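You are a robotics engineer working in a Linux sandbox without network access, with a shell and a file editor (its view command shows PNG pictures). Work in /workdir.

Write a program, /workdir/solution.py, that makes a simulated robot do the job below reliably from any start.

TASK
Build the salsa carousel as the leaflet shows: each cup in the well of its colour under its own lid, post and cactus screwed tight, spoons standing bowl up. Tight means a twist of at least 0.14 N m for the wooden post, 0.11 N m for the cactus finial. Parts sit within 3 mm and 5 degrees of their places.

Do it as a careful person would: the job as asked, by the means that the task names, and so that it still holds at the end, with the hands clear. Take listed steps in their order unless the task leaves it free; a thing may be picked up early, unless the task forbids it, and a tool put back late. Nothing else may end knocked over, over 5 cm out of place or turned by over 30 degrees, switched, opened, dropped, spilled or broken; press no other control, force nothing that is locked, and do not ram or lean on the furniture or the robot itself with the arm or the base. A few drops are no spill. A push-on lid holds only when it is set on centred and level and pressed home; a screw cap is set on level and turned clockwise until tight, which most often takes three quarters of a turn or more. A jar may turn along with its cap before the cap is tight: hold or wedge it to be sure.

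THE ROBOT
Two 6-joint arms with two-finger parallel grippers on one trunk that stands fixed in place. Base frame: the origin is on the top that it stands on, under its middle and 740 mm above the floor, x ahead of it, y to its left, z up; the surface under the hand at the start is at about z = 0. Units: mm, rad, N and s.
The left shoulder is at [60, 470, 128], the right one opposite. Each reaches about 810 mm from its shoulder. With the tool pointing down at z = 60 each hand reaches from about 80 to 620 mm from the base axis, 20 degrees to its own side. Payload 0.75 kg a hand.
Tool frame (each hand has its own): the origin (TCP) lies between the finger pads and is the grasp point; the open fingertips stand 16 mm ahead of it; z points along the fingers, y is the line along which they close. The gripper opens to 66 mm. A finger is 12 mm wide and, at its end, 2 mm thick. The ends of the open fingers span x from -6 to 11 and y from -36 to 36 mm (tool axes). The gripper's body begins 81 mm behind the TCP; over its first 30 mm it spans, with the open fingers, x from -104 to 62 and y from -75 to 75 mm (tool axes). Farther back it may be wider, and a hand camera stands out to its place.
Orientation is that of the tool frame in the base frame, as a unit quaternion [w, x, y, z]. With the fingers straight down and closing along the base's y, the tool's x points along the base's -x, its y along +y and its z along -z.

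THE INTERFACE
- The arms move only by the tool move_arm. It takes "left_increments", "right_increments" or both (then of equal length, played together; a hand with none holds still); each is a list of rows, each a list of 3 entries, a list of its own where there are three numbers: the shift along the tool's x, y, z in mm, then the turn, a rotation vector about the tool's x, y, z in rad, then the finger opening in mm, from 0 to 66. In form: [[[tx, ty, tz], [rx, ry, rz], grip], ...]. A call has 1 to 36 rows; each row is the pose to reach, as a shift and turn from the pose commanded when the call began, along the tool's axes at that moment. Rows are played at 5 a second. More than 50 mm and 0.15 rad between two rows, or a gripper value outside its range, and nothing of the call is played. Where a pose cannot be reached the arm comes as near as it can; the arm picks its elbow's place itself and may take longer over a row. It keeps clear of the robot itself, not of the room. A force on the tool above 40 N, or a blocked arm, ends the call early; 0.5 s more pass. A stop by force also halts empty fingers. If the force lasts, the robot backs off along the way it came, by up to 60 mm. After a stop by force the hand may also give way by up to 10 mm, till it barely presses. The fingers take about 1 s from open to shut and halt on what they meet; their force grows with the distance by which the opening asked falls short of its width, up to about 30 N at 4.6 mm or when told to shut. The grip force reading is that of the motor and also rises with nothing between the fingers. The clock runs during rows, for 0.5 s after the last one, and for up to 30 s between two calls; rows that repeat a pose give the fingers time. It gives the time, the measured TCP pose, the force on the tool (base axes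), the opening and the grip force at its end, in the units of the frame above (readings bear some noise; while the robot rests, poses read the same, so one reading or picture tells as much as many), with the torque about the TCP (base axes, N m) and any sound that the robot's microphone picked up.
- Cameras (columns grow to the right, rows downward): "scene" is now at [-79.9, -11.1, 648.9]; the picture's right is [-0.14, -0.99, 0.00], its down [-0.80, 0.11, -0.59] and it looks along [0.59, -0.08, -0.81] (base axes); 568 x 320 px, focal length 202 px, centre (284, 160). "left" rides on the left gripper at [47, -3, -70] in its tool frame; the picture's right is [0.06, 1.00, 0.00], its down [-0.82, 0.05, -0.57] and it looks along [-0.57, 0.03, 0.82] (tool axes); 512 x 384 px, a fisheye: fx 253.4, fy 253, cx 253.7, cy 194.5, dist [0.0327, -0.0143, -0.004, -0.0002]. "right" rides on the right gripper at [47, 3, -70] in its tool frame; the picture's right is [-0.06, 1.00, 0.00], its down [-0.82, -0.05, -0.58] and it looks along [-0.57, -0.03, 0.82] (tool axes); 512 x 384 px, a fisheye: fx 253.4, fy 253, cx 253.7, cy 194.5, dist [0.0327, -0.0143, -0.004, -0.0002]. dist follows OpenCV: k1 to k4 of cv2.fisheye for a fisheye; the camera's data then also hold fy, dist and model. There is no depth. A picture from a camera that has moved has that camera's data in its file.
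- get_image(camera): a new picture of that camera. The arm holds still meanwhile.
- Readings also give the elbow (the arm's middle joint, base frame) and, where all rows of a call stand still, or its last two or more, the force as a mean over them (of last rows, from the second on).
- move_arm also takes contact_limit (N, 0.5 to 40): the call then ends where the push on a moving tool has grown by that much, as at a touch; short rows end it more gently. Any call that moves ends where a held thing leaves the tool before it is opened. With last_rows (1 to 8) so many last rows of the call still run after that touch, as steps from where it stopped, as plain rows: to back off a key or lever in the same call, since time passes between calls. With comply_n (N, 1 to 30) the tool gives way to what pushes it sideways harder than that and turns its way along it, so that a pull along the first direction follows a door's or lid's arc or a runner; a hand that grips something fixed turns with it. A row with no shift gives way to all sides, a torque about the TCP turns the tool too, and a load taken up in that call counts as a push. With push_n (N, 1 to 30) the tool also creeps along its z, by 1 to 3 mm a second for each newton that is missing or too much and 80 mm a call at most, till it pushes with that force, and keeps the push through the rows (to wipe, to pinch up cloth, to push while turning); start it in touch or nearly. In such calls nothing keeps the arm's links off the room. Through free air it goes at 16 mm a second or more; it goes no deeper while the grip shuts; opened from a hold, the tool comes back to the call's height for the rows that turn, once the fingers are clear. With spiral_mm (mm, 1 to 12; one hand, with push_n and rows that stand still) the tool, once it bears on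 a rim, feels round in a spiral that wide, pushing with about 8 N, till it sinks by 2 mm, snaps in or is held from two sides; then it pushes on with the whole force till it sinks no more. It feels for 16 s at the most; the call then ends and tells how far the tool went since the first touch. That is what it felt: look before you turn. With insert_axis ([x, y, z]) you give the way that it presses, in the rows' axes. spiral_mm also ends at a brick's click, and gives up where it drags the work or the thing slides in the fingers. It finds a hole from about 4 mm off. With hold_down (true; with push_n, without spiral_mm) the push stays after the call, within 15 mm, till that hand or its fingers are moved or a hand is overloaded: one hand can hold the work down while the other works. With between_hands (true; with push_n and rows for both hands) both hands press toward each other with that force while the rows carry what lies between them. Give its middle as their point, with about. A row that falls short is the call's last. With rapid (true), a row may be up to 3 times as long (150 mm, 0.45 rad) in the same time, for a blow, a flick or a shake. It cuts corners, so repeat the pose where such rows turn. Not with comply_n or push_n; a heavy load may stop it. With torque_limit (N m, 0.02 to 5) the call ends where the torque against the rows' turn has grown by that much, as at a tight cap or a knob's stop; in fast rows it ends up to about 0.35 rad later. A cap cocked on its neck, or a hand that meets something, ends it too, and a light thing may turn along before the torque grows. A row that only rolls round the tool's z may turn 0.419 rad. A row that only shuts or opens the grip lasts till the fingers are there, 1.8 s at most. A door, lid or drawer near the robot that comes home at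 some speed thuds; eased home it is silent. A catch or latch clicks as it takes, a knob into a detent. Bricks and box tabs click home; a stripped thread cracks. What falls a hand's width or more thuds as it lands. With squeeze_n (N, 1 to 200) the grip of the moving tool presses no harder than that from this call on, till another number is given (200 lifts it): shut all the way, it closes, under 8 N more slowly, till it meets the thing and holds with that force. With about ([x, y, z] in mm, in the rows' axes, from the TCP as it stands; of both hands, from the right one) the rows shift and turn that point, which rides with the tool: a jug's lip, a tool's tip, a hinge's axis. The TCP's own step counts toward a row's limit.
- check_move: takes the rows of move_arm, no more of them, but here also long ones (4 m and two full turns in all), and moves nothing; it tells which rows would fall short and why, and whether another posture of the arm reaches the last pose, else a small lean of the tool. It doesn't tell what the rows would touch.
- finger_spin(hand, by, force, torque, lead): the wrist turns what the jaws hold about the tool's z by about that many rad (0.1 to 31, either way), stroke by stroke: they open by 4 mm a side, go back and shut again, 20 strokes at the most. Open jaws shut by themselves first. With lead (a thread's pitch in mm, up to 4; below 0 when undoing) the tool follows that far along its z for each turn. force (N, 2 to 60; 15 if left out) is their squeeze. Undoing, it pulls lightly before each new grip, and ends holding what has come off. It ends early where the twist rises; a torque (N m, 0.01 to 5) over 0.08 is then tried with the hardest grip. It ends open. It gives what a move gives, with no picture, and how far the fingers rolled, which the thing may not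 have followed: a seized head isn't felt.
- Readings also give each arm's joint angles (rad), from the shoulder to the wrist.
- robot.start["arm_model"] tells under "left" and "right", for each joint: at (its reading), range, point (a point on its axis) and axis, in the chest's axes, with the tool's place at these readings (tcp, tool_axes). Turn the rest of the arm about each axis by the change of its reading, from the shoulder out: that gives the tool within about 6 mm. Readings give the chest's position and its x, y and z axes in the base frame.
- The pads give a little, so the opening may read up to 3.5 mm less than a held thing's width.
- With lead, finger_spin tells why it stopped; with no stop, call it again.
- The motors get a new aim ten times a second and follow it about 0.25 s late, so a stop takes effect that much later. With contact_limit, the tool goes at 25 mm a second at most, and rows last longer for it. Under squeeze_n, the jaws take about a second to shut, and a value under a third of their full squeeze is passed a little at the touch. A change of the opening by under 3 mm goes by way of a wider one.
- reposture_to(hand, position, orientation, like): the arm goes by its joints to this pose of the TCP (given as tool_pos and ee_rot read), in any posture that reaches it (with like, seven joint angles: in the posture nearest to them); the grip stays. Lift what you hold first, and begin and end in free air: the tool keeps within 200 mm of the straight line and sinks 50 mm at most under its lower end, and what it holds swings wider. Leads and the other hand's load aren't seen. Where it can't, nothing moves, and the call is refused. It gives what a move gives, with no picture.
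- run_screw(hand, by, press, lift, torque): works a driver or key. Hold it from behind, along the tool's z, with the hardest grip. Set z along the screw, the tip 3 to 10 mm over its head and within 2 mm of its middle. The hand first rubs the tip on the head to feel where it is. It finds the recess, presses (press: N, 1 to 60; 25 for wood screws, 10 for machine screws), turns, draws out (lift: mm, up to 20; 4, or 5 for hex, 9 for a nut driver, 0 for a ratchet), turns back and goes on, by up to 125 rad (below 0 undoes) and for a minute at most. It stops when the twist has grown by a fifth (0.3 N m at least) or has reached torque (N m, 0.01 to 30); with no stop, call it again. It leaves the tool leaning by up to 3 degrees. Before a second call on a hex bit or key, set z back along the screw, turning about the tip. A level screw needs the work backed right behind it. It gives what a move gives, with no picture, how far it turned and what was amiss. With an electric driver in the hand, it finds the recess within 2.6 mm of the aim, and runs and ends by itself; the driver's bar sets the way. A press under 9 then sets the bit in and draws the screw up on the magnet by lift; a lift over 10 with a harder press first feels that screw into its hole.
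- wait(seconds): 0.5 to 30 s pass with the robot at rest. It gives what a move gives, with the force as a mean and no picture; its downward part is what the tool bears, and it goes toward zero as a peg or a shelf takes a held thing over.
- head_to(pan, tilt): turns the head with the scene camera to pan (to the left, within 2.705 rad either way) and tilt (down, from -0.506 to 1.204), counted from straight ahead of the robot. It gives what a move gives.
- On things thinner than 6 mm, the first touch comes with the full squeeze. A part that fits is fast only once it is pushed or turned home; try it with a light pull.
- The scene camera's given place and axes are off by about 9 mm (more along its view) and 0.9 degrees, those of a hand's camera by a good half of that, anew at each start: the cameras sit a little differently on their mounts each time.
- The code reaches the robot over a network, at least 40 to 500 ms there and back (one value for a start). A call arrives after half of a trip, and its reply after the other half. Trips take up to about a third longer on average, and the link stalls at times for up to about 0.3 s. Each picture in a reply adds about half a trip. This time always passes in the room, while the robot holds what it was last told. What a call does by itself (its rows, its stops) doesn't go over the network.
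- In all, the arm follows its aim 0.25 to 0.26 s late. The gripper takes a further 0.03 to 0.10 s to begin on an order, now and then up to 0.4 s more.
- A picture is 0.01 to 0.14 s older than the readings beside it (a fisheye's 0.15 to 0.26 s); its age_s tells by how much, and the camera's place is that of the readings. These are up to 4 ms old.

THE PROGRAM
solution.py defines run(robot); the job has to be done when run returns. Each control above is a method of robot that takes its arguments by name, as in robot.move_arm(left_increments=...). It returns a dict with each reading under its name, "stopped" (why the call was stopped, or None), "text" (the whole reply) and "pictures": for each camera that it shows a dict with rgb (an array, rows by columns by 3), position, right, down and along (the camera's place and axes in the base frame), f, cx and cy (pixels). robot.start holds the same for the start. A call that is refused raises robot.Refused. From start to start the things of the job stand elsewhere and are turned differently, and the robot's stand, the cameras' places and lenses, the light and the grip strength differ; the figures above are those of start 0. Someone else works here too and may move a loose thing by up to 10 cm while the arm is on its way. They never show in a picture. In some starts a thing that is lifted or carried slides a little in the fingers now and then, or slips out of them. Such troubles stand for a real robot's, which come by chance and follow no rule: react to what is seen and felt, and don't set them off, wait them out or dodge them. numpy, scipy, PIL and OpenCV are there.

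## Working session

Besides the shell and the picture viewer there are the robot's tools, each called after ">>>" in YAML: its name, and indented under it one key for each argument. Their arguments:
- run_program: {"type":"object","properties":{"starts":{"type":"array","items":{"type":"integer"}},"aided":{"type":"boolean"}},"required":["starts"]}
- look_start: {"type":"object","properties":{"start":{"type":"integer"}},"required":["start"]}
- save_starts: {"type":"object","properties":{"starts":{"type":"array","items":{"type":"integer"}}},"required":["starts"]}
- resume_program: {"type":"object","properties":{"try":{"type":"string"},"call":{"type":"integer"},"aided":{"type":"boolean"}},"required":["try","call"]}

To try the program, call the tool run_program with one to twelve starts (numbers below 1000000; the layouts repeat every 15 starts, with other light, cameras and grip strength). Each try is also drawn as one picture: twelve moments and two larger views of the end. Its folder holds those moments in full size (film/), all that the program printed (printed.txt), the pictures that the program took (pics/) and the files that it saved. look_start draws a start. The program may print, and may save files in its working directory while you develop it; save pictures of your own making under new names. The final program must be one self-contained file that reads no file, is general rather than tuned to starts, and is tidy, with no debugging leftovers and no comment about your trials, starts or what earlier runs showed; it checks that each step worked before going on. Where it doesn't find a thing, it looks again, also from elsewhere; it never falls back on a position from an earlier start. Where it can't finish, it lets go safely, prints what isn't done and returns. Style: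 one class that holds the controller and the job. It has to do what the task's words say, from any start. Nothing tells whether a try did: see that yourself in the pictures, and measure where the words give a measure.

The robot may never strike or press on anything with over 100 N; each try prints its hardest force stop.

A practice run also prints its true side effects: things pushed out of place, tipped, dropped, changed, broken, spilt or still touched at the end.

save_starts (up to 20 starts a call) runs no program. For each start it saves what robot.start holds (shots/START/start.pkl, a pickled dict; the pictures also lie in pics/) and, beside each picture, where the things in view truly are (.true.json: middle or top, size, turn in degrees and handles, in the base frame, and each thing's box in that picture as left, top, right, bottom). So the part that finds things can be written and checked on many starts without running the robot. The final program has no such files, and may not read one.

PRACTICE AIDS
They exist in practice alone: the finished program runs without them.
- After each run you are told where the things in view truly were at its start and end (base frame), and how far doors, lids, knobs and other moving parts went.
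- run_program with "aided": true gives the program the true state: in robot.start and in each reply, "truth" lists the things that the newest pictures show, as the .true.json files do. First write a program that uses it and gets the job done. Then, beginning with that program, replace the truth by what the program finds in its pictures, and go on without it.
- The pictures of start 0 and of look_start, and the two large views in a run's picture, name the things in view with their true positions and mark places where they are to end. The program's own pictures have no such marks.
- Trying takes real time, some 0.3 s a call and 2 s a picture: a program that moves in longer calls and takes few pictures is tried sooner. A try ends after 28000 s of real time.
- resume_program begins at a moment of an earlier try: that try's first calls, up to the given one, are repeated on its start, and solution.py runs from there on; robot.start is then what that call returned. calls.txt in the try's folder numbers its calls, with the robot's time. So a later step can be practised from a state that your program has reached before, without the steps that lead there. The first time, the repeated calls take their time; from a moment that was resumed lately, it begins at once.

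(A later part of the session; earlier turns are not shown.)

```bash
cd /workdir/dev; cat p4_parts.py p5_est.py
```

```text
# ---------------------------------------------------------------------------------------------
# The things on the table, and how they are held. Angles here are in degrees.

ROUND = range(0, 360, 15)
TILTS = (0, 12, -12, 24, -24, 36, -36, 48, -48, 60, -60, 75, -75, 90, -90)
FROM_BEHIND = ((0, 0, -60), (0, 0, -24))
ON_TABLE = np.array([1, 1, 0, 0, 0, 0.0])
HEAD_ANGLES = [(0, 1.0), (0.6, 1.0), (-0.6, 1.0), (0, 0.8), (0, 1.2)]
TRAVEL_ROOM = 24.0
SCREW_REACH = 546.0  # How far from its shoulder an upright hand can still turn the cactus.
STAGES = ("ring", "turntable", "collar", "cup", "lid", "post", "cactus", "spoon")


def grip(height, width, tilts, azimuths=ROUND, way=FROM_BEHIND, pad=PAD, axis=np.eye(4), opening=None):
    """A family of grasps with the pads at this height on an axis. The way in is given in the tool's axes."""
    return SimpleNamespace(centre=axis @ pose(height * UP), width=width, tilts=tilts, azimuths=azimuths, way=way,
                           pad=np.array(pad), opening=opening or min(width + 20, MAX_OPENING))


def screw_grips(height, width):
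    """Upright grasps, entered from the side, in which the wrist's roll alone turns the thing."""
    return [grip(height, width, (0,), ROUND, ((50 * side, 0, -20), (22 * side, 0, -10)), (0, 0, PAD[2]), opening=62)
            for side in (1, -1)]


def grasp_pose(family, azimuth, tilt):
    return family.centre @ pose(rotation=spin(azimuth)[:3, :3] @ turn([0, -np.radians(tilt), 0]) @ DOWN) @ pose(-family.pad)


def spin(degrees, centre=(0, 0, 0)):
    """A turn about an upright axis."""
    return pose(centre, turn_z(np.radians(degrees))) @ pose(-np.array(centre))


def approach(tool, way, lift=0.0):
    """A tool pose, the poses by which the fingers come and go, and the pose that much higher."""
    return [tool, *[tool @ pose(step) for step in way], *([pose(lift * UP) @ tool] if lift else [])]


CRANK_GRIPS = [grip(17, 21, TILTS[:11], (60, 75, 90, 105, 120, 240, 255, 270, 285, 300), axis=socket, opening=34)
               for socket in SOCKETS]
DRAG_GRIPS = [grip(32, 12, TILTS[:7], way=((0, 0, -80), (0, 0, -45)))]


def describe(name, body, colour, yaws=(0,), pitches=(), grips=(), host=None, seats=(), entry=0.0, spins=ROUND,
             twist=0.0, screw_grips=()):
    """Yaws: upright turns that look different. Pitches: ways to lie. Seats: its places on its host, which it
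    enters from that far above, turned by any of the spins. Twist: what makes it tight, in N m."""
    return dict(locals())


def inventory():
    """The things in the order in which they are looked for."""
    half_turn = range(0, 180, 15)
    yield describe("turntable", turntable_body(), "wood", ROUND, (), [grip(21, 36, TILTS[:5])], "foot", [pose(22 * UP)], 55)
    yield describe("foot", FOOT, "iron")
    yield describe("rack", RACK, "pine", half_turn)
    yield describe("peg block", PEG_BLOCK, "pine", half_turn)
    yield describe("leaflet", leaflet_body(), "print", range(-20, 21, 5))
    for colour, well in zip(WELL_COLOURS, WELLS):
        yield describe(f"{colour} lid", lid_body(colour), colour, (0,), (140,), [grip(20, 14, TILTS)],
                       f"{colour} cup", [pose(40 * UP)], 5)
        yield describe(f"{colour} cup", cup_body(colour), colour, (0,), (90,), [grip(35, 55.4, TILTS)],
                       "turntable", [pose(well)], 5)
    yield describe("cactus", cactus_body(), "green", half_turn, (90,),
                   [grip(42, 15.6, TILTS, (0, 180)), grip(42, 47.4, TILTS, (90, 270))], "post", [pose(74.5 * UP)], 9,
                   twist=0.11, screw_grips=screw_grips(6.5, 22))
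    yield describe("post", POST, "wood", (0,), (90,), [grip(58, 23, TILTS[:7]), *[grip(z, 23, TILTS[7:]) for z in (50, 34)]],
                   "foot", [pose(65 * UP)], 12, twist=0.14, screw_grips=screw_grips(36, 23))
    for name, body, colour, width, height in (("ring", RING, "white", 54, 14), ("collar", COLLAR, "brass", 28, 56)):
        yield describe(name, body, colour, (0,), (), [grip(4.7, width, TILTS[:1]), grip(6.5, width, TILTS[1:5])],
                       "foot", [pose(height * UP)], 77 - height)
    for ordinal in ("first", "second", "third", "fourth"):
        yield describe(f"{ordinal} spoon", SPOON, "teal", half_turn[::3], (90,), [grip(52, 10.8, TILTS[5:])],
                       "turntable", SOCKETS, 24, (0, 180))


def stances(thing, fallen):
    """Poses in which a thing can rest on the table."""
    options = [spin(yaw) for yaw in thing.marker.yaws]
    if fallen:
        options += [spin(yaw) @ pose(rotation=turn([np.radians(pitch), 0, 0])) for pitch in thing.pitches for yaw in ROUND]
    return [pose(-apply(option, thing.body.points)[:, 2].min() * UP) @ option for option in options]


class CarouselBuilder:
    """Keeps one joint estimate of arms, cameras and things, and builds the carousel by it.

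    The estimate is a tree of nodes with a common covariance. A node's parent is the table (None),
    the arm that carries it or the thing that it sits on.
    """

    def __init__(self, robot):
        self.robot, self.nodes, self.covariance = robot, [], np.zeros((0, 0))
        self.neck = self.add_node("neck", None, np.eye(4), np.zeros(6))
        self.head = self.add_node("scene", self.neck, np.eye(4), [6, 6, 9, 0.01, 0.01, 0.01])
        self.arms = [self.add_arm(name, robot.start) for name in ("left", "right")]
        self.things = {details["name"]: self.add_thing(details) for details in inventory()}
        self.spoons = [thing for thing in self.things.values() if thing.body is SPOON]
        self.dice, self.setbacks = np.random.default_rng(0), 0
        self.read(robot.start)

    # ----- The estimate

    def add_node(self, name, parent, relative, sigma, chain=None, **details):
        first = len(self.covariance)
        self.covariance = block_diag(self.covariance, np.diag(np.square(sigma)))
        self.nodes.append(SimpleNamespace(name=name, parent=parent, relative=relative, chain=chain,
                                          slots=slice(first, len(self.covariance)), **details))
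        return self.nodes[-1]

    def add_arm(self, name, start):
        model = start["arm_model"][name]
        chain, joints = make_chain(model, np.array(start["chest position"])), np.array(model["at"])[JOINTS]
        arm = self.add_node(name, None, forward(chain, joints)[0], ERROR_SIGMA, chain, error=NO_ERROR.copy(),
                            joints=joints, command=joints, expected=joints, sense=np.zeros(6), opening=MAX_OPENING,
                            held=None, family=None, view=None, jacobian=None)
        arm.mount = inverse(arm.relative) @ make_view(start["pictures"][name]).pose
        arm.camera = self.add_node(name, arm, arm.mount, [5, 5, 5, 0.008, 0.008, 0.008])
        return arm

    def add_thing(self, details):
        thing = self.add_node(parent=None, relative=np.eye(4), sigma=np.zeros(6), found=False, confirmed=False, seen=None,
                              seat=None, tight=False, refuted=[], origin=None, **details)
        thing.marker = thing
        return thing

    def place(self, node):
        return np.eye(4) if node is None else self.place(node.parent) @ node.relative

    def lineage(self, node):
        return [] if node is None else [node, *self.lineage(node.parent)]

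    def sensitivity(self, node, other):
        """How errors in the estimate move a node against another, as a twist about the first."""
        about, jacobian = self.place(node)[:3, 3], np.zeros((6, len(self.covariance)))
        for sign, link in [(1, link) for link in self.lineage(node)] + [(-1, link) for link in self.lineage(other)]:
            where = self.place(link)
            if link.chain and link.jacobian is None:
                link.jacobian = error_jacobian(link.chain, link.joints, link.error)
            own = link.jacobian if link.chain else np.kron(np.eye(2), where[:3, :3])
            jacobian[:, link.slots] += sign * np.vstack([own[:3] - skew(about - where[:3, 3]) @ own[3:], own[3:]])
        return jacobian

    def spread(self, node, other):
        jacobian = self.sensitivity(node, other)
        return jacobian @ self.covariance @ jacobian.T

    def tie(self, node, other, measured, information, pull=0):
        """Iterated Kalman update by a measured pose of one node in the frame of another."""
        total = np.zeros(len(self.covariance))
        for _ in range(2):
            jacobian = self.sensitivity(node, other)
            miss = twist_between(self.place(node), self.place(other) @ measured) + jacobian @ total
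            cross = self.covariance @ jacobian.T
            gain = cross @ np.linalg.inv(np.eye(6) + information @ jacobian @ cross)
            step = gain @ (information @ miss + pull) - total
            total += step
            for each in self.nodes:
                if each.chain:
                    each.error = each.error + step[each.slots]
                    each.relative = forward(each.chain, each.joints, each.error)[0]
                    each.jacobian = each.jacobian if abs(step[each.slots][OFFSETS]).max() < 0.003 else None
                else:
                    each.relative = each.relative @ pose(step[each.slots][:3], turn(step[each.slots][3:]))
        self.covariance -= gain @ information @ cross.T
        self.covariance = (self.covariance + self.covariance.T) / 2

    def attach(self, node, parent):
        where, change = self.place(node), np.eye(len(self.covariance))
        change[node.slots] = np.kron(np.eye(2), where[:3, :3].T) @ self.sensitivity(node, parent)
        node.parent, node.relative = parent, inverse(self.place(parent)) @ where
        self.covariance = change @ self.covariance @ change.T

    def loosen(self, node, sigma, frame=None):
        """Allows for a movement of the node by about this twist, in a frame's axes or else the base's."""
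        if node.chain:
            slots, effect = slice(node.slots.start + DRIFT.start, node.slots.stop), np.eye(6)
        else:
            frame = inverse(self.place(node)) @ (pose(self.place(node)[:3, 3]) if frame is None else frame)
            slots, effect = node.slots, np.kron(np.eye(2), frame[:3, :3])
            effect[:3, 3:] = skew(frame[:3, 3]) @ frame[:3, :3]
        self.covariance[slots, slots] += effect @ np.diag(np.square(sigma)) @ effect.T

    def put(self, thing, parent, relative, sigma):
        """Forgets all that was known about where a thing is."""
        self.covariance[thing.slots], self.covariance[:, thing.slots] = 0, 0
        thing.parent, thing.relative, thing.found, thing.confirmed = parent, relative, True, False
        self.loosen(thing, sigma)

    def set_joints(self, arm, joints):
        """The arm's small, unmodelled error fades and builds up anew as it moves."""
        moved = twist_between(arm.relative, forward(arm.chain, joints, arm.error)[0])
        kept = np.exp(-np.linalg.norm(moved * [1, 1, 1, 150, 150, 150]) / 150)
        drift = slice(arm.slots.start + DRIFT.start, arm.slots.stop)
        arm.error[DRIFT] *= kept
        self.covariance[drift] *= kept
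        self.covariance[:, drift] *= kept
        self.loosen(arm, DRIFT_SIGMA * np.sqrt(1 - kept ** 2))
        arm.joints, arm.relative = joints, forward(arm.chain, joints, arm.error)[0]
        arm.jacobian = arm.jacobian if kept > 0.98 else None

    def read(self, reply):
        for arm in self.arms:
            rotation = Rotation.from_quat(np.roll(reply[f"{arm.name}_ee_rot"], -1)).as_matrix()
            self.set_joints(arm, refine_joints(arm.chain, np.array(reply[f"{arm.name}_joint angles"])[JOINTS],
                                               pose(reply[f"{arm.name}_tool_pos"], rotation), 0.00035, 0.001))
            arm.width = reply[f"{arm.name}_gripper_width"]
        return reply

    def scene(self, but=()):
        return [(thing.body, self.place(thing)) for thing in self.things.values() if thing.found and thing not in but]

    def limbs(self, arm):
        points = forward(arm.chain, arm.joints, arm.error)[1]
        return [(HAND, arm.relative), *[(LINK, pose(points[a], align(UP, unit(points[b] - points[a]))))
                                        for a, b in ((1, 2), (2, 4))]]

    def stands(self):
        return [(MAST, np.eye(4)), *[(ARM_BASE, pose(arm.chain.points[0] * [1, 1, 0])) for arm in self.arms]]

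    # ----- Looking

    def photograph(self, arm=None):
        """A picture by an arm's camera, or by the head's, with the robot left out of it."""
        camera = arm.camera if arm else self.head
        view = make_view(self.robot.get_image(camera=camera.name)["pictures"][camera.name])
        if arm:
            self.set_joints(arm, refine_joints(arm.chain, arm.joints, view.pose @ inverse(arm.mount), 0.003, 0.0002))
        else:
            self.neck.relative = view.pose
        view.camera, view.pose = camera, self.place(camera)
        for hull in FINGER_HULLS if arm else ():
            for finger in on_fingers(hull, arm.width):
                blind_out(view, apply(arm.relative, finger), 3)
        for body, where in self.stands() + [limb for other in self.arms if other is not arm for limb in self.limbs(other)]:
            for piece in body.pieces:
                blind_out(view, apply(where, rim_points(piece)), 1)
        develop(view)
        return view

    def fit_fingers(self, arm):
        view = make_view(self.robot.get_image(camera=arm.name)["pictures"][arm.name])
        develop(view)
        view.pose = self.place(arm.camera)
        spread = self.spread(arm, arm.camera) + np.diag([0.3] * 3 + [0.002] * 3) ** 2
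        fits = [fit_pose(view, lambda where: finger_edges(view, where, arm.width), arm.relative @ pose(guess), spread,
                         coarse) for guess in product([0], (-6, 0, 6), (-10, 0, 10)) for coarse in ((7,), (18, 12, 7))]
        return max(fits, key=lambda fit: fit.share)

    def calibrate_camera(self, arm):
        """Finds how the camera sits on the hand, once the fingers' outline agrees at two openings."""
        mounts = []
        for number, opening in enumerate((66, 36, 52, 28, 60, 42, 66, 32)):
            if number > 2:
                self.travel(arm, self.parking(arm) + [0, 0, 0, 0, 0.4, (number - 5) * 0.9])
            self.play(arm, [], opening, rests=4)
            fit = self.fit_fingers(arm)
            if fit.share > 0.5:
                mounts.append(inverse(fit.pose) @ self.place(arm.camera))
                if any(np.linalg.norm((mount - mounts[-1])[:3, 3]) < 1 for mount in mounts[:-1]):
                    self.accept(arm, arm.camera, fit, np.diag([0.15] * 3 + [0.002] * 3) ** 2)
                    return
        raise RuntimeError(f"the {arm.name} camera does not make out the fingers")

    def accept(self, node, camera, fit, floor):
        """Takes a fitted pose into the estimate, trusting it no further than the shapes are true."""
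        damping = np.linalg.inv(np.eye(6) + fit.information @ floor)
        information, pull = damping @ fit.information, damping @ fit.pull
        measured, miss = inverse(self.place(camera)) @ fit.pose, twist_between(self.place(node), fit.pose)
        surprise = miss @ np.linalg.solve(np.eye(6) + information @ self.spread(node, camera), information @ miss)
        if surprise > 25 and not node.chain:
            resting = node.parent is None and self.place(node)[2, 2] > 0.99
            self.loosen(node, abs(miss) * ([1, 1, 0, 0, 0, 1] if resting else 1))
            if camera.parent.chain and node.parent is not camera.parent:
                self.loosen(camera.parent, 2 * DRIFT_SIGMA)
        self.tie(node, camera, measured, information, pull)
        return surprise

    def masked(self, view, thing):
        """The view without the other things."""
        view = copy(view)
        for other in self.things.values():
            if other.found and thing not in self.lineage(other):
                for piece in other.body.pieces:
                    blind_out(view, apply(self.place(other), rim_points(piece)), 0)
        return view

    def observe(self, view, thing, doubts=(1.0,)):
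        """Measures a thing where it should be, give or take the doubts in mm. None if it is not in view."""
        view.pose, where = self.place(view.camera), self.place(thing)
        sight = apply(where, thing.body.middle) - view.pose[:3, 3]
        pixel, along = np.linalg.norm(sight) / view.focal[0], np.outer(unit(sight), unit(sight))
        if visible(view, project(view, apply(where, thing.body.points))).mean() < 0.2:
            return None
        others, fit = self.scene(but=[thing]), None
        for doubt in doubts:
            spread = self.spread(thing, view.camera) + np.diag(np.repeat([doubt, 0.02 * doubt], 3)) ** 2
            blur = np.sqrt(np.linalg.eigvalsh((np.eye(3) - along) @ spread[:3, :3] @ (np.eye(3) - along))[-1])
            guesses = [(where, spread)]
            if blur > 4 * pixel and unit(sight)[2] < -0.4 and thing.parent is None:
                score, shift = match_template(self.masked(view, thing), self.with_riders(thing, where), 3 * blur)
                known = block_diag((4 * pixel) ** 2 * (np.eye(3) + 15 * along), np.eye(3))
                if score > 0.3:
                    guesses.insert(0, (pose(shift) @ where, np.linalg.inv(np.linalg.inv(spread) + np.linalg.inv(known))))
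            for guess in guesses:
                if fit is None or fit.share < 0.78:
                    trial = fit_pose(view, lambda at: body_edges(view, thing.body, at, others), *guess)
                    fit = trial if fit is None or trial.share > fit.share + 0.08 else fit
            if fit.share > 0.78:
                break
        if fit.information is None:
            return None
        if fit.share < 0.5:
            return False
        coarseness = 0.25 * pixel / thing.body.bound
        self.accept(thing, view.camera, fit, block_diag(
            (0.1 + 0.3 * pixel) ** 2 * np.eye(3) + (coarseness + 0.003) ** 2 * sight @ sight * along,
            (coarseness + 0.004) ** 2 * np.eye(3)))
        thing.confirmed |= view.camera is not self.head
        return True

    def with_riders(self, thing, where):
        """The thing at this pose, with all that sits on it."""
        change = where @ inverse(self.place(thing))
        return [(thing.body, where)] + [(other.body, change @ self.place(other)) for other in self.things.values()
                                        if thing in self.lineage(other.parent)]

    def look(self, arm, *wanted):
        """Measures all that is near a hand's camera. Tells whether the wanted things are where they should be."""
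        view = self.photograph(arm)
        sizes = {name: thing.body.bound / np.linalg.norm(apply(self.place(thing), thing.body.middle) - view.pose[:3, 3])
                 for name, thing in self.things.items() if thing.found and name != "leaflet"}
        for name in sorted(sizes, key=sizes.get, reverse=True):
            thing = self.things[name]
            near = np.linalg.norm(self.place(thing)[:3, 3] - view.pose[:3, 3]) < (300 if thing.confirmed else 400)
            thing.seen = self.observe(view, thing, (1, 5)) if thing in wanted else self.observe(view, thing) if near else None
        arm.view = view
        return all(thing.seen for thing in wanted)

    def search(self, view, thing, fallen=True, least=0.5):
        """Looks for a thing all over the table, except where other things are known to be."""
        view = self.masked(view, thing)
        marker, options = thing.marker, stances(thing, fallen)
        best, middle = (least, None), apply(inverse(self.place(thing)) @ self.place(marker), marker.body.middle)
        for spot in colour_spots(view, marker.colour, min(thing.body.bound, 60), min(middle[2], 100), 5 + 15 // len(options)):
            for stance in options:
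                where, shift = pose((spot - apply(stance, middle)) * [1, 1, 0]) @ stance, None
                for reach in (0.8 * thing.body.bound, 40):
                    if shift is None or np.linalg.norm(shift) > 40:
                        score, shift = match_template(view, self.with_riders(thing, where), reach)
                        where = pose(shift) @ where
                refuted = any(np.linalg.norm((where - each)[:3, 3]) < 25 for each in thing.refuted)
                score -= 0.04 * (stance[2, 2] < 0.9) + 0.3 * refuted + 0.07 * np.sqrt(off_table(view, apply(where, middle)))
                if score > best[0]:
                    best = score, where
        if best[1] is None:
            return False
        where = pose(match_template(view, self.with_riders(thing, best[1]), 10)[1]) @ best[1]
        upright = where[2, 2] > 0.99
        yaw = 0.01 if upright and len(marker.yaws) == 1 else 0.2
        self.put(thing, None, where, [20, 20, 0.1, 0.001, 0.001, yaw] if upright else [20, 20, 2, 0.12, 0.12, yaw])
        return True

    def survey(self):
        """Finds the things with the head's camera, from several angles if need be."""
        for spoon, hole in zip(self.spoons, RACK_HOLES):
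            self.put(spoon, self.things["rack"], hole, [0.5, 0.5, 0.5, 0.03, 0.03, 0.1])
            spoon.found = False
        for pan, tilt in HEAD_ANGLES:
            missing = [thing for thing in self.things.values() if not thing.found and thing not in self.spoons]
            if not missing:
                break
            self.read(self.robot.head_to(pan=pan, tilt=tilt))
            view = self.photograph()
            for least, thing in product((0.75, 0.5, 0.35), missing):
                if not thing.found and self.search(view, thing, thing.name in ("post", "cactus"),
                                                   0.4 if thing.name == "leaflet" else least):
                    self.observe(view, thing, [0])
                for spoon in self.spoons:
                    spoon.found = self.things["rack"].found
```

```bash
cd /workdir/dev; cat p6_move.py
```

```text
    # ----- Moving

    def play(self, arm, path, opening=None, rests=1, free=True, **options):
        """Leads the arm through these joint readings, commanding ahead by what friction holds back.

        After a free move, what the arm falls short by counts as its sag. Otherwise it stays as a push.
        """
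        arm.opening = arm.opening if opening is None else min(opening, MAX_OPENING)
        commands = [arm.command]
        for joints in path:
            change = (joints - arm.expected) * (abs(joints - arm.expected) > 0.0004)
            sense = np.where(change, np.sign(change), arm.sense)
            start, end = commands[-1], commands[-1] + change + (sense - arm.sense) * friction_lag(joints)
            count = int(strides(forward(arm.chain, start)[0], forward(arm.chain, end)[0]) / 1.12) + 1
            commands += list(np.linspace(start, end, count + 1)[1:])
            arm.expected, arm.sense = arm.expected + change, sense
        commands = commands[1:] + commands[-1:] * rests
        while commands:
            origin, rows = inverse(forward(arm.chain, arm.command)[0]), []
            while commands and len(rows) < 36 and (not rows or np.linalg.norm(rows[-1][1]) < 2.8):
                arm.command = commands.pop(0)
                step = origin @ forward(arm.chain, arm.command)[0]
                rows.append([step[:3, 3].tolist(), turn_vector(step[:3, :3]).tolist(), float(arm.opening)])
            reply = self.read(self.robot.move_arm(**{f"{arm.name}_increments": rows}, **options))
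            if reply["stopped"] or "out of reach" in reply["text"] or abs(arm.command - arm.joints).max() > 0.12:
                arm.command, arm.expected, arm.sense = arm.joints, arm.joints, np.zeros(6)
                if options:
                    return reply
                raise RuntimeError(f"the {arm.name} arm was stopped: {reply['stopped'] or 'it fell short'}")
        if free:
            arm.expected = arm.joints
        return reply

    def joint_path(self, arm, corners):
        path = []
        for start, end in zip(corners, corners[1:]):
            tools = [forward(arm.chain, joints)[0] for joints in np.linspace(start, end, 7)]
            length = 6 * max(strides(a, b) for a, b in zip(tools, tools[1:]))
            path += [start + part * (end - start) for part in eased(length)] if length > 1e-6 else []
        return path

    def joints_for(self, arm, tool):
        joints = solve_joints(arm.chain, tool, arm.error)
        if joints is None:
            raise RuntimeError(f"a pose is beyond the {arm.name} arm")
        return joints

    def aimed(self, arm):
        """Where the tool would be if it bore on nothing."""
        return forward(arm.chain, arm.expected, arm.error)[0]

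    def slide(self, arm, *targets, step=12.0, **options):
        """Moves the tool along straight lines, by step mm a row."""
        corners = [self.aimed(arm), *targets]
        return self.play(arm, [self.joints_for(arm, twisted(start, part * twist_between(start, end)))
                               for start, end in zip(corners, targets)
                               for part in eased(max(strides(start, end, np.repeat([step, 0.1], 3)), 0.01))], **options)

    def orbit(self, arm, centre, degrees, step, **options):
        """Swings the tool round an upright axis, by step degrees a row."""
        return self.play(arm, [self.joints_for(arm, spin(part * degrees, centre) @ self.aimed(arm))
                               for part in eased(abs(degrees) / step)], **options)

    def home_in(self, arm, target, tolerance, depth_tolerance):
        """Comes slowly down to the target. Friction holds the joints alike each time, so a second go corrects the first."""
        for _ in range(3):
            miss = twist_between(arm.relative, target)
            if np.linalg.norm(np.r_[miss[:2], 40 * miss[3:]]) < tolerance and abs(miss[2]) < depth_tolerance:
                return
            self.slide(arm, *([pose(6 * UP) @ target] if miss[2] > -5 else []), target, step=3.5)

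    def relax(self, arm):
        """Takes back any push on what the hand bears on, so that it stays put when it lets go."""
        sense, arm.sense = arm.sense, np.sign(arm.joints - arm.expected)
        self.play(arm, np.linspace(arm.expected, arm.joints, 3)[1:])
        arm.sense = sense

    # ----- Finding room

    def obstacles(self, arm, but=()):
        return [*self.scene(but), *self.stands(), *[limb for other in self.arms if other is not arm
                                                    for limb in self.limbs(other)]]

    def clearance(self, arm, joints, balls, solids):
        tool, points, _ = forward(arm.chain, joints, arm.error)
        forearm = points[2] + np.linspace(0.4, 1, 5)[:, None] * (points[4] - points[2])
        return (distances(solids, np.vstack([apply(tool, balls[:, :3]), forearm])) - np.r_[balls[:, 3], [35] * 5]).min()

    def retreats(self, arm, joints):
        """Postures higher up and drawn in toward the shoulder, each with the length of the way there."""
        tool, points, _ = forward(arm.chain, joints, arm.error)
        inward = unit((points[0] - points[4]) * [1, 1, 0])
        yield 0, joints
        for height in (20, 45, 75, 115, 165, 230):
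            postures = [(height + pull, solve_joints(arm.chain, pose(height * UP + pull * inward) @ tool, arm.error, 1))
                        for pull in (0, 20, 45, 80, 120) if pull < 2 * height]
            yield from [each for each in postures if each[1] is not None][::3]

    def travel(self, arm, joints, opening=None):
        """Takes the arm, and what it holds, to a posture by the lowest way that is clear.

        Long ways pass above the height of loose things, which may have been moved.
        """
        balls = hand_balls(max(arm.width, opening or 0))
        if arm.held:
            balls = np.vstack([balls, np.pad(apply(arm.held.relative, arm.held.body.points), ((0, 0), (0, 1)))])
        far = np.linalg.norm((forward(arm.chain, joints, arm.error)[0] - arm.relative)[:2, 3]) > 70
        around, aloft = (make_solids([*self.obstacles(arm, [arm.held]), (TABLE, pose(floor * UP))])
                         for floor in (0, far * (26 if arm.held else 66)))

        def room(start, end, solids, enough):
            least = np.inf
            for posture in [start, *self.joint_path(arm, [start, (start + end) / 2, end]), end]:
                least = min(least, self.clearance(arm, posture, balls, solids))
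                if least < enough:
                    break
            return least

        ends = []
        for end in (arm.joints, joints):
            tightest = min(self.clearance(arm, end, balls, around) - 1.5, 6)
            ends.append([each for each in self.retreats(arm, end) if room(end, each[1], around, tightest) >= tightest])
        best = 1, None
        for (_, first), (_, second) in sorted(product(*ends), key=lambda pair: pair[0][0] + pair[1][0]):
            least = room(first, second, aloft, best[0] + 1)
            if least >= best[0] + 1:
                best = least, [first, second]
            if least >= TRAVEL_ROOM:
                break
        if best[1] is None:
            raise RuntimeError(f"the {arm.name} arm finds no clear way")
        self.play(arm, self.joint_path(arm, [arm.expected, *best[1], joints]), opening, rests=2)

    def parking(self, arm):
        return self.joints_for(arm, pose((330, arm.chain.points[0][1], 250), DOWN))

    def park(self, but=None):
        for arm in self.arms:
            if arm is not but and abs(self.parking(arm) - arm.joints).max() > 0.15:
                self.travel(arm, self.parking(arm))

    def surroundings(self, arm, near, without=()):
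        """The solids that the fingers may come right up to, and those that the hand should keep away from."""
        return (make_solids([(TABLE, np.eye(4)), *[(thing.body, self.place(thing)) for thing in near]]),
                make_solids([*self.scene([*near, *without]), *self.stands()]))

    def posture_cost(self, arm, tools, opening, close, apart):
        """How awkward the worst of these tool poses is; infinite unless all of them are in reach and clear."""
        postures = []
        for tool in tools:
            postures.append(solve_joints(arm.chain, tool, arm.error, 1))
            if postures[-1] is None or abs(postures[-1][5]) > 2.9 or abs(postures[-1][5] - postures[-2:][0][5]) > 2:
                return np.inf
        cost, balls = 0.0, hand_balls(opening)
        for joints in postures:
            room = self.clearance(arm, joints, balls, apart)
            if room < 2.5 or self.clearance(arm, joints, balls, close) < 0.3:
                return np.inf
            cost = max(cost, 12 / room + 8 * max(0.65 - joints[2], 0) + 0.3 * abs(joints[5]) + 0.5 * abs(joints[3]))
        return cost

    def hover(self, point, distance):
        """Aims a hand at a point from about this far, or further. Gives the arm, or None."""
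        best = np.inf, None, None
        for arm in self.arms:
            solids, stretch = self.surroundings(arm, []), np.linalg.norm(arm.chain.points[0] - point) / 200
            for tilt, further in product((0, 20, -20, 40, -40, 55), (0, 50, 110)):
                cost = stretch + abs(tilt) / 20 + further / 50
                for azimuth in ROUND[::2] if cost < best[0] else ():
                    tool = pose(point) @ grasp_pose(grip(0, 0, (), pad=(distance + further) * UP), azimuth, tilt)
                    total = cost + self.posture_cost(arm, [tool], MAX_OPENING, *solids)
                    if total < best[0] and tool[2, 3] > 100:
                        best = total, arm, tool
        _, arm, tool = best
        if arm:
            self.park(but=arm)
            self.travel(arm, self.joints_for(arm, tool), MAX_OPENING)
        return arm
```

```bash
cd /workdir/dev; cat p7_job.py
```

```text
    # ----- Knowing where things are

    def middle(self, thing):
        return apply(self.place(thing), thing.body.middle)

    def lose(self, thing):
        thing.refuted.append(self.place(thing))
        thing.found = thing.confirmed = False
        thing.seat = None

    def spot(self, arm, thing):
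        """Looks for a thing at its known place and, failing that, wherever else the hand's camera sees.

        If what carries it does not show either, it is that which has been moved.
        """
        if self.look(arm, thing.marker):
            return True
        root = self.lineage(thing)[-1]
        lost = thing if root is thing or (root.marker is not thing and self.observe(arm.view, root.marker, [5])) else root
        self.lose(lost)
        if self.search(arm.view, lost) and not self.observe(arm.view, lost.marker):
            self.lose(lost)
        return lost.found

    def visit(self, thing):
        """Has a close look at a thing, and another if it turns out to be elsewhere."""
        for _ in range(3):
            point = self.middle(thing)
            arm = self.hover(point, 150)
            if arm is None:
                self.lose(thing)
            if arm is None or not self.spot(arm, thing):
                return False
            if np.linalg.norm(self.middle(thing) - point) < 50:
                break
        return True

    def search_views(self, last):
        """Pictures of the table: by hand where a thing was last, by the head, and by hand all over."""
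        grid = sorted((np.array([x, y, 0]) for x in (120, 300, 480) for y in range(-500, 501, 200)),
                      key=lambda point: np.linalg.norm(point - last))
        for number, point in enumerate([last * [1, 1, 0], *grid]):
            arm = self.hover(point, 210)
            if arm:
                yield self.photograph(arm)
            for pan, tilt in HEAD_ANGLES if number == 0 else ():
                self.park()
                self.read(self.robot.head_to(pan=pan, tilt=tilt))
                yield self.photograph()

    def find_lost(self):
        for thing in self.things.values():
            if not thing.found:
                if not any(self.search(view, thing, least=0.35) and self.visit(thing)
                           for view in self.search_views(self.middle(thing))):
                    thing.refuted.clear()
                    raise RuntimeError(f"the {thing.name} cannot be found")

    def tour(self):
        """Has a close look at every thing, which also teaches how the arms err."""
        for thing in self.things.values():
            if thing.found and not thing.marker.confirmed and thing.name != "leaflet":
                self.visit(thing)
        self.find_lost()

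    # ----- Choosing grasps

    def best_grasp(self, thing, families, sequel):
        """The arm and grasp that take a thing most easily, counting the cost of the sequel. None if none does."""
        where, best = self.place(thing), SimpleNamespace(cost=np.inf)
        solids = {arm.name: self.surroundings(arm, self.lineage(thing)) for arm in self.arms}
        options = [(abs(tilt) / 15 + self.dice.uniform(0, 1.5 * self.setbacks), arm, family, tilt, azimuth)
                   for arm in self.arms for family in families for tilt in family.tilts for azimuth in family.azimuths]
        for cost, arm, family, tilt, azimuth in sorted(options, key=lambda option: option[0]):
            if cost + 0.5 >= best.cost:
                break
            grasp = grasp_pose(family, azimuth, tilt)
            cost += 10 * abs((where @ grasp)[2, 1]) + self.posture_cost(
                arm, approach(where @ grasp, family.way, 30 * (families is thing.grips)), family.opening, *solids[arm.name])
            if cost < best.cost:
                cost += sequel(arm, family, grasp)
            if cost < best.cost:
                best = SimpleNamespace(cost=cost, arm=arm, family=family, grasp=grasp, thing=thing)
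        return best if best.cost < np.inf else None

    def seating(self, thing, host, seat):
        """A function that tells, for a grasp, the cost and the best spin of the thing in this seat."""
        goals = {degrees: self.place(host) @ spin(degrees, seat[:3, 3]) @ seat for degrees in thing.spins}
        solids = {arm.name: self.surroundings(arm, self.lineage(host), [thing]) for arm in self.arms}
        entry, known = thing.entry if host else 0, {}

        def judge(arm, family, grasp):
            costs = []
            for degrees, goal in goals.items():
                tool = goal @ grasp
                key = arm.name, *(tool.round(2) + 0).flat
                if key not in known:
                    known[key] = self.posture_cost(arm, approach(tool, family.way, entry + 22), family.width + 10,
                                                   *solids[arm.name])
                costs.append((known[key], degrees))
            return min(costs)

        return judge

    def plan_transfer(self, thing, host, seat):
        judge = self.seating(thing, host, seat)
        return self.best_grasp(thing, thing.grips, lambda *grasp: judge(*grasp)[0])

    def plan_sweep(self, thing, families, motions):
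        """Plans a grasp with which the thing, and all on it, can be taken through these motions."""
        moving = [other for other in self.things.values() if thing in self.lineage(other)]
        solids = {arm.name: self.surroundings(arm, [], moving + self.lineage(thing)) for arm in self.arms}

        def sequel(arm, family, grasp):
            tools = [motion @ self.place(thing) @ grasp for motion in (np.eye(4), *motions)]
            return self.posture_cost(arm, tools[:-1] + approach(tools[-1], family.way), family.opening, *solids[arm.name])

        return self.best_grasp(thing, families, sequel)

    # ----- Taking hold and letting go

    def reach_for(self, plan):
        """Brings the open fingers round a thing, looking on the way."""
        arm, thing, way = plan.arm, plan.thing, plan.family.way
        self.park(but=arm)
        planned = self.place(thing) @ plan.grasp
        self.travel(arm, self.joints_for(arm, planned @ pose(way[0])), plan.family.opening)
        for number in range(5):
            if not self.spot(arm, thing) or strides(planned, self.place(thing) @ plan.grasp, np.repeat([15, 0.3], 3)) > 1:
                raise RuntimeError(f"the {thing.name} is not where it was")
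            target, arm.family = self.place(thing) @ plan.grasp, plan.family
            if number == 0:
                self.slide(arm, target @ pose(way[1]))
            elif strides(arm.relative, target, np.repeat([1.3, 0.03], 3)) < 1:
                return
            else:
                self.home_in(arm, target, 0.9, 0.9)
        if strides(arm.relative, target, np.repeat([3, 0.06], 3)) > 1:
            raise RuntimeError(f"the fingers do not get round the {thing.name}")

    def close_on(self, plan):
        self.play(plan.arm, [], 0, rests=2)
        if not -4.5 < plan.arm.width - plan.family.width < 2.5:
            self.loosen(plan.thing, 5 * ON_TABLE)
            raise RuntimeError(f"the fingers did not close on the {plan.thing.name}")

    def pick(self, plan):
        arm, thing = plan.arm, plan.thing
        self.reach_for(plan)
        self.close_on(plan)
        thing.origin, thing.seat = (thing.parent, thing.relative, plan.grasp), None
        self.attach(thing, arm)
        arm.held = thing
        self.loosen(thing, [1, 1, 0.5, 0.02, 0.03, 0.02], arm.relative @ pose(PAD))
        self.slide(arm, pose(30 * UP) @ arm.relative, step=6)
        self.loosen(arm, [0.3, 0.3, 1, 0.003, 0.003, 0.001])
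        self.check_hold(arm)

    def check_hold(self, arm, *others):
        """Measures how the thing lies in the hand. It may have slid or swung between the pads."""
        self.loosen(arm.held, [0.8, 0.2, 0.8, 0.008, 0.03, 0.008], arm.relative @ pose(PAD))
        self.look(arm, arm.held, *others)
        if not arm.held.seen:
            raise RuntimeError(f"the {arm.held.name} is not in the hand as it should be")

    def withdraw(self, arm):
        """Opens the fingers and takes them out the way they came."""
        family, arm.family = arm.family, None
        self.play(arm, [], max(family.width + 10, min(arm.opening, family.opening)), rests=3)
        self.slide(arm, *[arm.relative @ pose(step) for step in family.way[::-1]])

    def let_go(self, arm, host):
        thing = arm.held
        self.relax(arm)
        self.attach(thing, host)
        self.loosen(thing, [1, 1, 2.5, 0.02, 0.02, 0.02])
        arm.held = None
        self.withdraw(arm)

    # ----- Setting things in their places

    def over(self, arm, host, seat, height):
        """The tool pose that holds its thing this high above a seat."""
        return pose(height * UP) @ self.place(host) @ seat @ inverse(arm.held.relative)

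    def offset(self, thing, host, seat):
        """Where a thing is against a seat, and the angle by which it leans."""
        where, goal = self.place(thing), self.place(host) @ seat
        return (where - goal)[:3, 3], np.arccos(min(where[:3, 2] @ goal[:3, 2], 1))

    def lower(self, arm, host, seat):
        """Lowers the held thing toward a seat till it bears on something. Gives the height left."""
        height = self.offset(arm.held, host, seat)[0][2]
        while True:
            height = max(height - 10, -3)
            self.slide(arm, self.over(arm, host, seat, height), step=3, free=False)
            left = self.offset(arm.held, host, seat)[0][2]
            if left - height > 4.5 or height == -3:
                return left

    def insert(self, arm, host, seat):
        """Lines the held thing up over a seat and lowers it in; if it catches, lines it up anew."""
        thing, entry = arm.held, arm.held.entry if host else 0
        cost, degrees = self.seating(thing, host, seat)(arm, arm.family, inverse(thing.relative))
        if cost == np.inf:
            raise RuntimeError(f"the {thing.name} has swung too far in the hand")
        seat, marker = spin(degrees, seat[:3, 3]) @ seat, [] if host is None else [self.lineage(host)[-1].marker]
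        self.travel(arm, self.joints_for(arm, self.over(arm, host, seat, entry + 22)))
        for _ in range(3):
            self.check_hold(arm, *marker)
            if marker and not marker[0].seen and thing.name != "turntable":
                self.lose(self.lineage(host)[-1])
                raise RuntimeError(f"the {marker[0].name} is not where it was")
            self.slide(arm, self.over(arm, host, seat, entry + 12), step=4)
            self.check_hold(arm)
            self.home_in(arm, self.over(arm, host, seat, entry + 3), 0.8, 2)
            if self.lower(arm, host, seat) < 2.5 + 8 * (thing.twist > 0):
                return
            self.slide(arm, self.over(arm, host, seat, entry + 22), step=6)
        raise RuntimeError(f"the {thing.name} does not go into its place")

    def sits(self, thing, seat):
        shift, lean = self.offset(thing, self.things[thing.host], seat)
        return np.hypot(*shift[:2]) < 2.7 and -3 < shift[2] < 2.5 + 8 * (thing.twist > 0) and lean < 0.075

    def confirm(self, arm, thing, seat):
        self.loosen(self.things["foot"], 0.7 * ON_TABLE)
        self.loosen(self.things["turntable"], [0, 0, 0, 0, 0, 0.015])
        if not self.spot(arm, thing) or not self.sits(thing, seat):
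            raise RuntimeError(f"the {thing.name} does not sit in its place")
        thing.seat = seat
        upright = pose(seat[:3, 3], align(thing.relative[:3, 2], UP) @ thing.relative[:3, :3])
        lateral = 1.5 if thing.host.endswith(("cup", "turntable")) else 0.4
        self.tie(thing, self.things[thing.host], upright,
                 np.diag([1 / lateral, 1 / lateral, 0 if thing.twist else 1 / 0.3, 1 / 0.01, 1 / 0.01, 0]) ** 2)
        if thing.name == "turntable":
            thing.parent.marker = thing

    def put_back(self, arm):
        """Sets the held thing down where it was taken from."""
        host, relative, grasp = arm.held.origin
        seat = pose(relative[:3, 3], (relative @ grasp @ arm.held.relative)[:3, :3])
        self.travel(arm, self.joints_for(arm, self.over(arm, host, seat, 36)))
        self.home_in(arm, self.over(arm, host, seat, 27), 0.8, 2)
        self.lower(arm, host, seat)
        self.let_go(arm, host)

    def free_spots(self, thing, for_both):
        """Roomy spots on the table: within easy reach of both arms, or else near the thing."""
        foot = self.place(self.things["foot"])
        solids = make_solids([*self.scene([thing]), *self.stands(), (self.things["turntable"].body, foot)])
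        spots = np.array(list(product(range(140, 441, 20), range(-440, 441, 20), [8])), float)
        stretch = np.array([np.linalg.norm(spots - arm.chain.points[0], axis=1) for arm in self.arms])
        strain = abs(stretch - 380).max(0) / 24 if for_both else np.linalg.norm(spots - self.middle(thing), axis=1) / 80
        room = distances(solids, spots)
        merit = np.where(room > 38, np.minimum(room, thing.body.bound + 25) - strain, -np.inf)
        while merit.max() > -np.inf:
            spot = spots[merit.argmax()]
            merit[np.linalg.norm(spots - spot, axis=1) < 60] = -np.inf
            yield spot * [1, 1, 0]

    def set_aside(self, thing, goal=None):
        """Stands a thing on a free spot from which it can be taken on to a goal, or at least lays it on one."""
        kept, where = (thing.parent, thing.relative), self.place(thing)
        seats = [pose(spot) for spot in islice(self.free_spots(thing, bool(goal)), 10)]
        if where[2, 2] < 0.9:
            seats += [pose(spot - self.middle(thing) * [1, 1, 0]) @ where for spot in islice(self.free_spots(thing, False), 5)]
        for seat in seats:
            plan = self.plan_transfer(thing, None, seat)
            if plan and goal and seat[2, 2] > 0.9:
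                thing.parent, thing.relative = None, seat
                plan = self.plan_transfer(thing, *goal) and plan
                thing.parent, thing.relative = kept
            if plan:
                self.pick(plan)
                self.insert(plan.arm, None, seat)
                self.let_go(plan.arm, None)
                self.spot(plan.arm, thing)
                return
        raise RuntimeError(f"there is no way to take the {thing.name} on")

    # ----- Moving the carousel

    def clear_site(self, where):
        """Sets aside whatever lies where the turntable will stand over the foot."""
        for thing in self.things.values():
            if thing.grips and thing.parent is None and thing.name != "turntable":
                if np.linalg.norm((apply(self.place(thing), thing.body.points) - where[:3, 3])[:, :2], axis=1).min() < 109:
                    self.set_aside(thing)

    def draw_near(self):
        """Slides the foot a little toward a shoulder if it stands too far off for an upright hand."""
        foot = self.things["foot"]
        gaps = sorted(((arm.chain.points[0] - self.place(foot)[:3, 3]) * [1, 1, 0] for arm in self.arms), key=np.linalg.norm)
        if np.linalg.norm(gaps[0]) < SCREW_REACH or foot.tight:
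            return
        fixed = make_solids(self.scene([thing for thing in self.things.values() if thing.grips or thing is foot]))
        rim = apply(self.place(foot), self.things["turntable"].body.points)
        shifts = [unit(gap) * min(np.linalg.norm(gap) - SCREW_REACH + 8, 43) for gap in gaps]
        shift = max(shifts, key=lambda each: min(distances(fixed, rim + each).min(), 6))
        self.clear_site(pose(shift) @ self.place(foot))
        plan = self.plan_sweep(foot, DRAG_GRIPS, [pose(shift)])
        if plan is None:
            raise RuntimeError("no grasp slides the foot nearer")
        self.reach_for(plan)
        self.close_on(plan)
        self.attach(foot, plan.arm)
        try:
            self.slide(plan.arm, pose(shift) @ plan.arm.relative, step=3, free=False)
            self.relax(plan.arm)
        finally:
            self.put(foot, None, pose(self.place(foot)[:3, 3] * [1, 1, 0]), [3, 3, 0.1, 0.001, 0.001, 0.01])
            foot.tight = True
        self.withdraw(plan.arm)
        self.spot(plan.arm, foot)

    def bearing(self, thing, seat):
        """By how many degrees the turntable must turn for a seat to face the arm nearest to a thing."""
        if thing.host in ("foot", "post"):
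            return 0.0
        centre = self.place(self.things["turntable"])[:3, 3]
        shoulder = min((arm.chain.points[0] for arm in self.arms), key=lambda point: np.linalg.norm(point - self.middle(thing)))
        outward = (self.place(self.things[thing.host]) @ seat)[:3, 3] - centre
        return np.degrees(wrap(heading(shoulder - centre) - heading(outward)))

    def crank(self, degrees):
        """Turns the turntable by up to this much, with a socket between the loosely shut fingers."""
        table = self.things["turntable"]
        centre = self.place(table)[:3, 3]
        for stroke in np.sign(degrees) * np.unique(np.minimum(abs(degrees), (25, 45, 70, 100)))[::-1]:
            plan = self.plan_sweep(table, CRANK_GRIPS, [spin(part * stroke, centre) for part in (0.25, 0.5, 0.75, 1)])
            if plan and (plan.cost < 9 or abs(stroke) <= 25):
                break
        else:
            raise RuntimeError("no grasp turns the turntable")
        self.reach_for(plan)
        self.play(plan.arm, [], plan.family.width + 2.5, rests=2)
        centre, before = self.place(table)[:3, 3], plan.arm.relative
        try:
            self.orbit(plan.arm, centre, stroke, 4, rests=3)
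        finally:
            turned = heading(apply(plan.arm.relative, PAD) - centre) - heading(apply(before, PAD) - centre)
            table.relative = table.relative @ spin(np.degrees(turned))
            self.loosen(table, [0.3, 0.3, 0, 0.002, 0.002, 0.03])
        self.withdraw(plan.arm)
        self.spot(plan.arm, table)

    # ----- The job

    def seat_for(self, thing):
        taken = [other.seat for other in self.things.values() if other.host == thing.host and other is not thing]
        return min((seat for seat in thing.seats if not any(seat is other for other in taken)),
                   key=lambda seat: abs(self.bearing(thing, seat)))

    def fit(self, thing):
        """Takes a thing to its place, first turning the turntable or changing the grasp if need be."""
        host, seat = self.things[thing.host], self.seat_for(thing)
        for _ in range(7):
            plan = self.plan_transfer(thing, host, seat)
            easy = plan and plan.cost < 6 + abs(thing.grips[0].tilts[0]) / 15
            if not easy and abs(self.bearing(thing, seat)) > 20:
                self.crank(self.bearing(thing, seat))
            elif plan is None:
                self.set_aside(thing, (host, seat))
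            else:
                self.pick(plan)
                self.insert(plan.arm, host, seat)
                self.let_go(plan.arm, host)
                return self.confirm(plan.arm, thing, seat)
        raise RuntimeError(f"no grasp takes the {thing.name} to its place")

    def roll(self, arm, degrees, step, **options):
        """Rolls the wrist alone, clockwise as seen from above."""
        change = np.radians(degrees) * np.eye(6)[5] * np.sign(arm.chain.axes[5, 2])
        return self.play(arm, [arm.expected + part * change for part in eased(abs(degrees) / step)], **options)

    def tighten(self, thing):
        """Turns a thing clockwise, half a turn a stroke, till it resists with more than its twist."""
        centre = self.place(thing)[:3, 3]
        plan = self.plan_sweep(thing, thing.screw_grips, [spin(-degrees, centre) for degrees in range(30, 181, 30)])
        if plan is None:
            raise RuntimeError(f"no grasp turns the {thing.name}")
        self.reach_for(plan)
        arm = plan.arm
        start = arm.joints[5]
        if len(thing.yaws) > 1:
            self.roll(arm, np.degrees(heading((inverse(self.place(thing)) @ arm.relative)[:3, 0])) % 180, 20)
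        for _ in range(12):
            self.close_on(plan)
            before = arm.joints[5]
            for _ in range(6):
                left = 180 - np.degrees(abs(arm.joints[5] - start))
                reply = self.roll(arm, min(max(left, 1), 30), 6, free=False, torque_limit=thing.twist + 0.04)
                if reply["stopped"] or left < 30:
                    break
            if reply["stopped"]:
                for _ in range(8):
                    self.play(arm, [], rests=3, free=False)
                    again = self.roll(arm, 2, 1, free=False, rests=2)
                    if abs(again[f"{arm.name}_wrist_torque"][2]) > 0.33:
                        break
                self.roll(arm, -3, 3, free=False)
            thing.relative = thing.relative @ spin(-np.degrees(abs(arm.joints[5] - before)))
            self.loosen(thing, [0.2, 0.2, 1, 0.005, 0.005, 0.1])
            self.play(arm, [], 62, rests=4)
            self.look(arm, thing)
            self.sits(thing, thing.seat)
            if reply["stopped"]:
                thing.tight = True
                break
            self.roll(arm, -180, 20)
        self.withdraw(arm)

    def recover(self):
        """Puts back whatever is held and takes the hands out of the way."""
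        for arm in self.arms:
            if arm.held:
                self.play(arm, [], rests=4)
                if arm.width > arm.family.width - 6:
                    self.put_back(arm)
                else:
                    self.attach(arm.held, None)
                    self.lose(arm.held)
                    arm.held = None
            if arm.family:
                self.withdraw(arm)

    def persist(self, step, *arguments):
        """Carries out a step, setting things right and trying again after each setback."""
        for self.setbacks in range(7):
            try:
                self.recover()
                return step(*arguments)
            except (RuntimeError, self.robot.Refused) as trouble:
                print(f"Setback: {trouble}.")
        raise RuntimeError("too many setbacks")

    def pending(self, stage):
        return [thing for thing in self.things.values() if thing.name.endswith(stage)
                and (thing.seat is None or (thing.twist and not thing.tight))]

    def advance(self, stage):
        """Does one of the things that are left to do at a stage."""
        self.find_lost()
        thing = min(self.pending(stage), key=lambda each: abs(self.bearing(each, self.seat_for(each))))
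        if stage == "ring":
            self.draw_near()
        if stage == "turntable":
            self.clear_site(self.place(self.things["foot"]))
        if thing.seat is None:
            self.fit(thing)
        if thing.twist:
            self.tighten(thing)

    def prepare(self):
        for arm in self.arms:
            self.calibrate_camera(arm)
            self.travel(arm, self.parking(arm), MAX_OPENING)
        self.survey()
```

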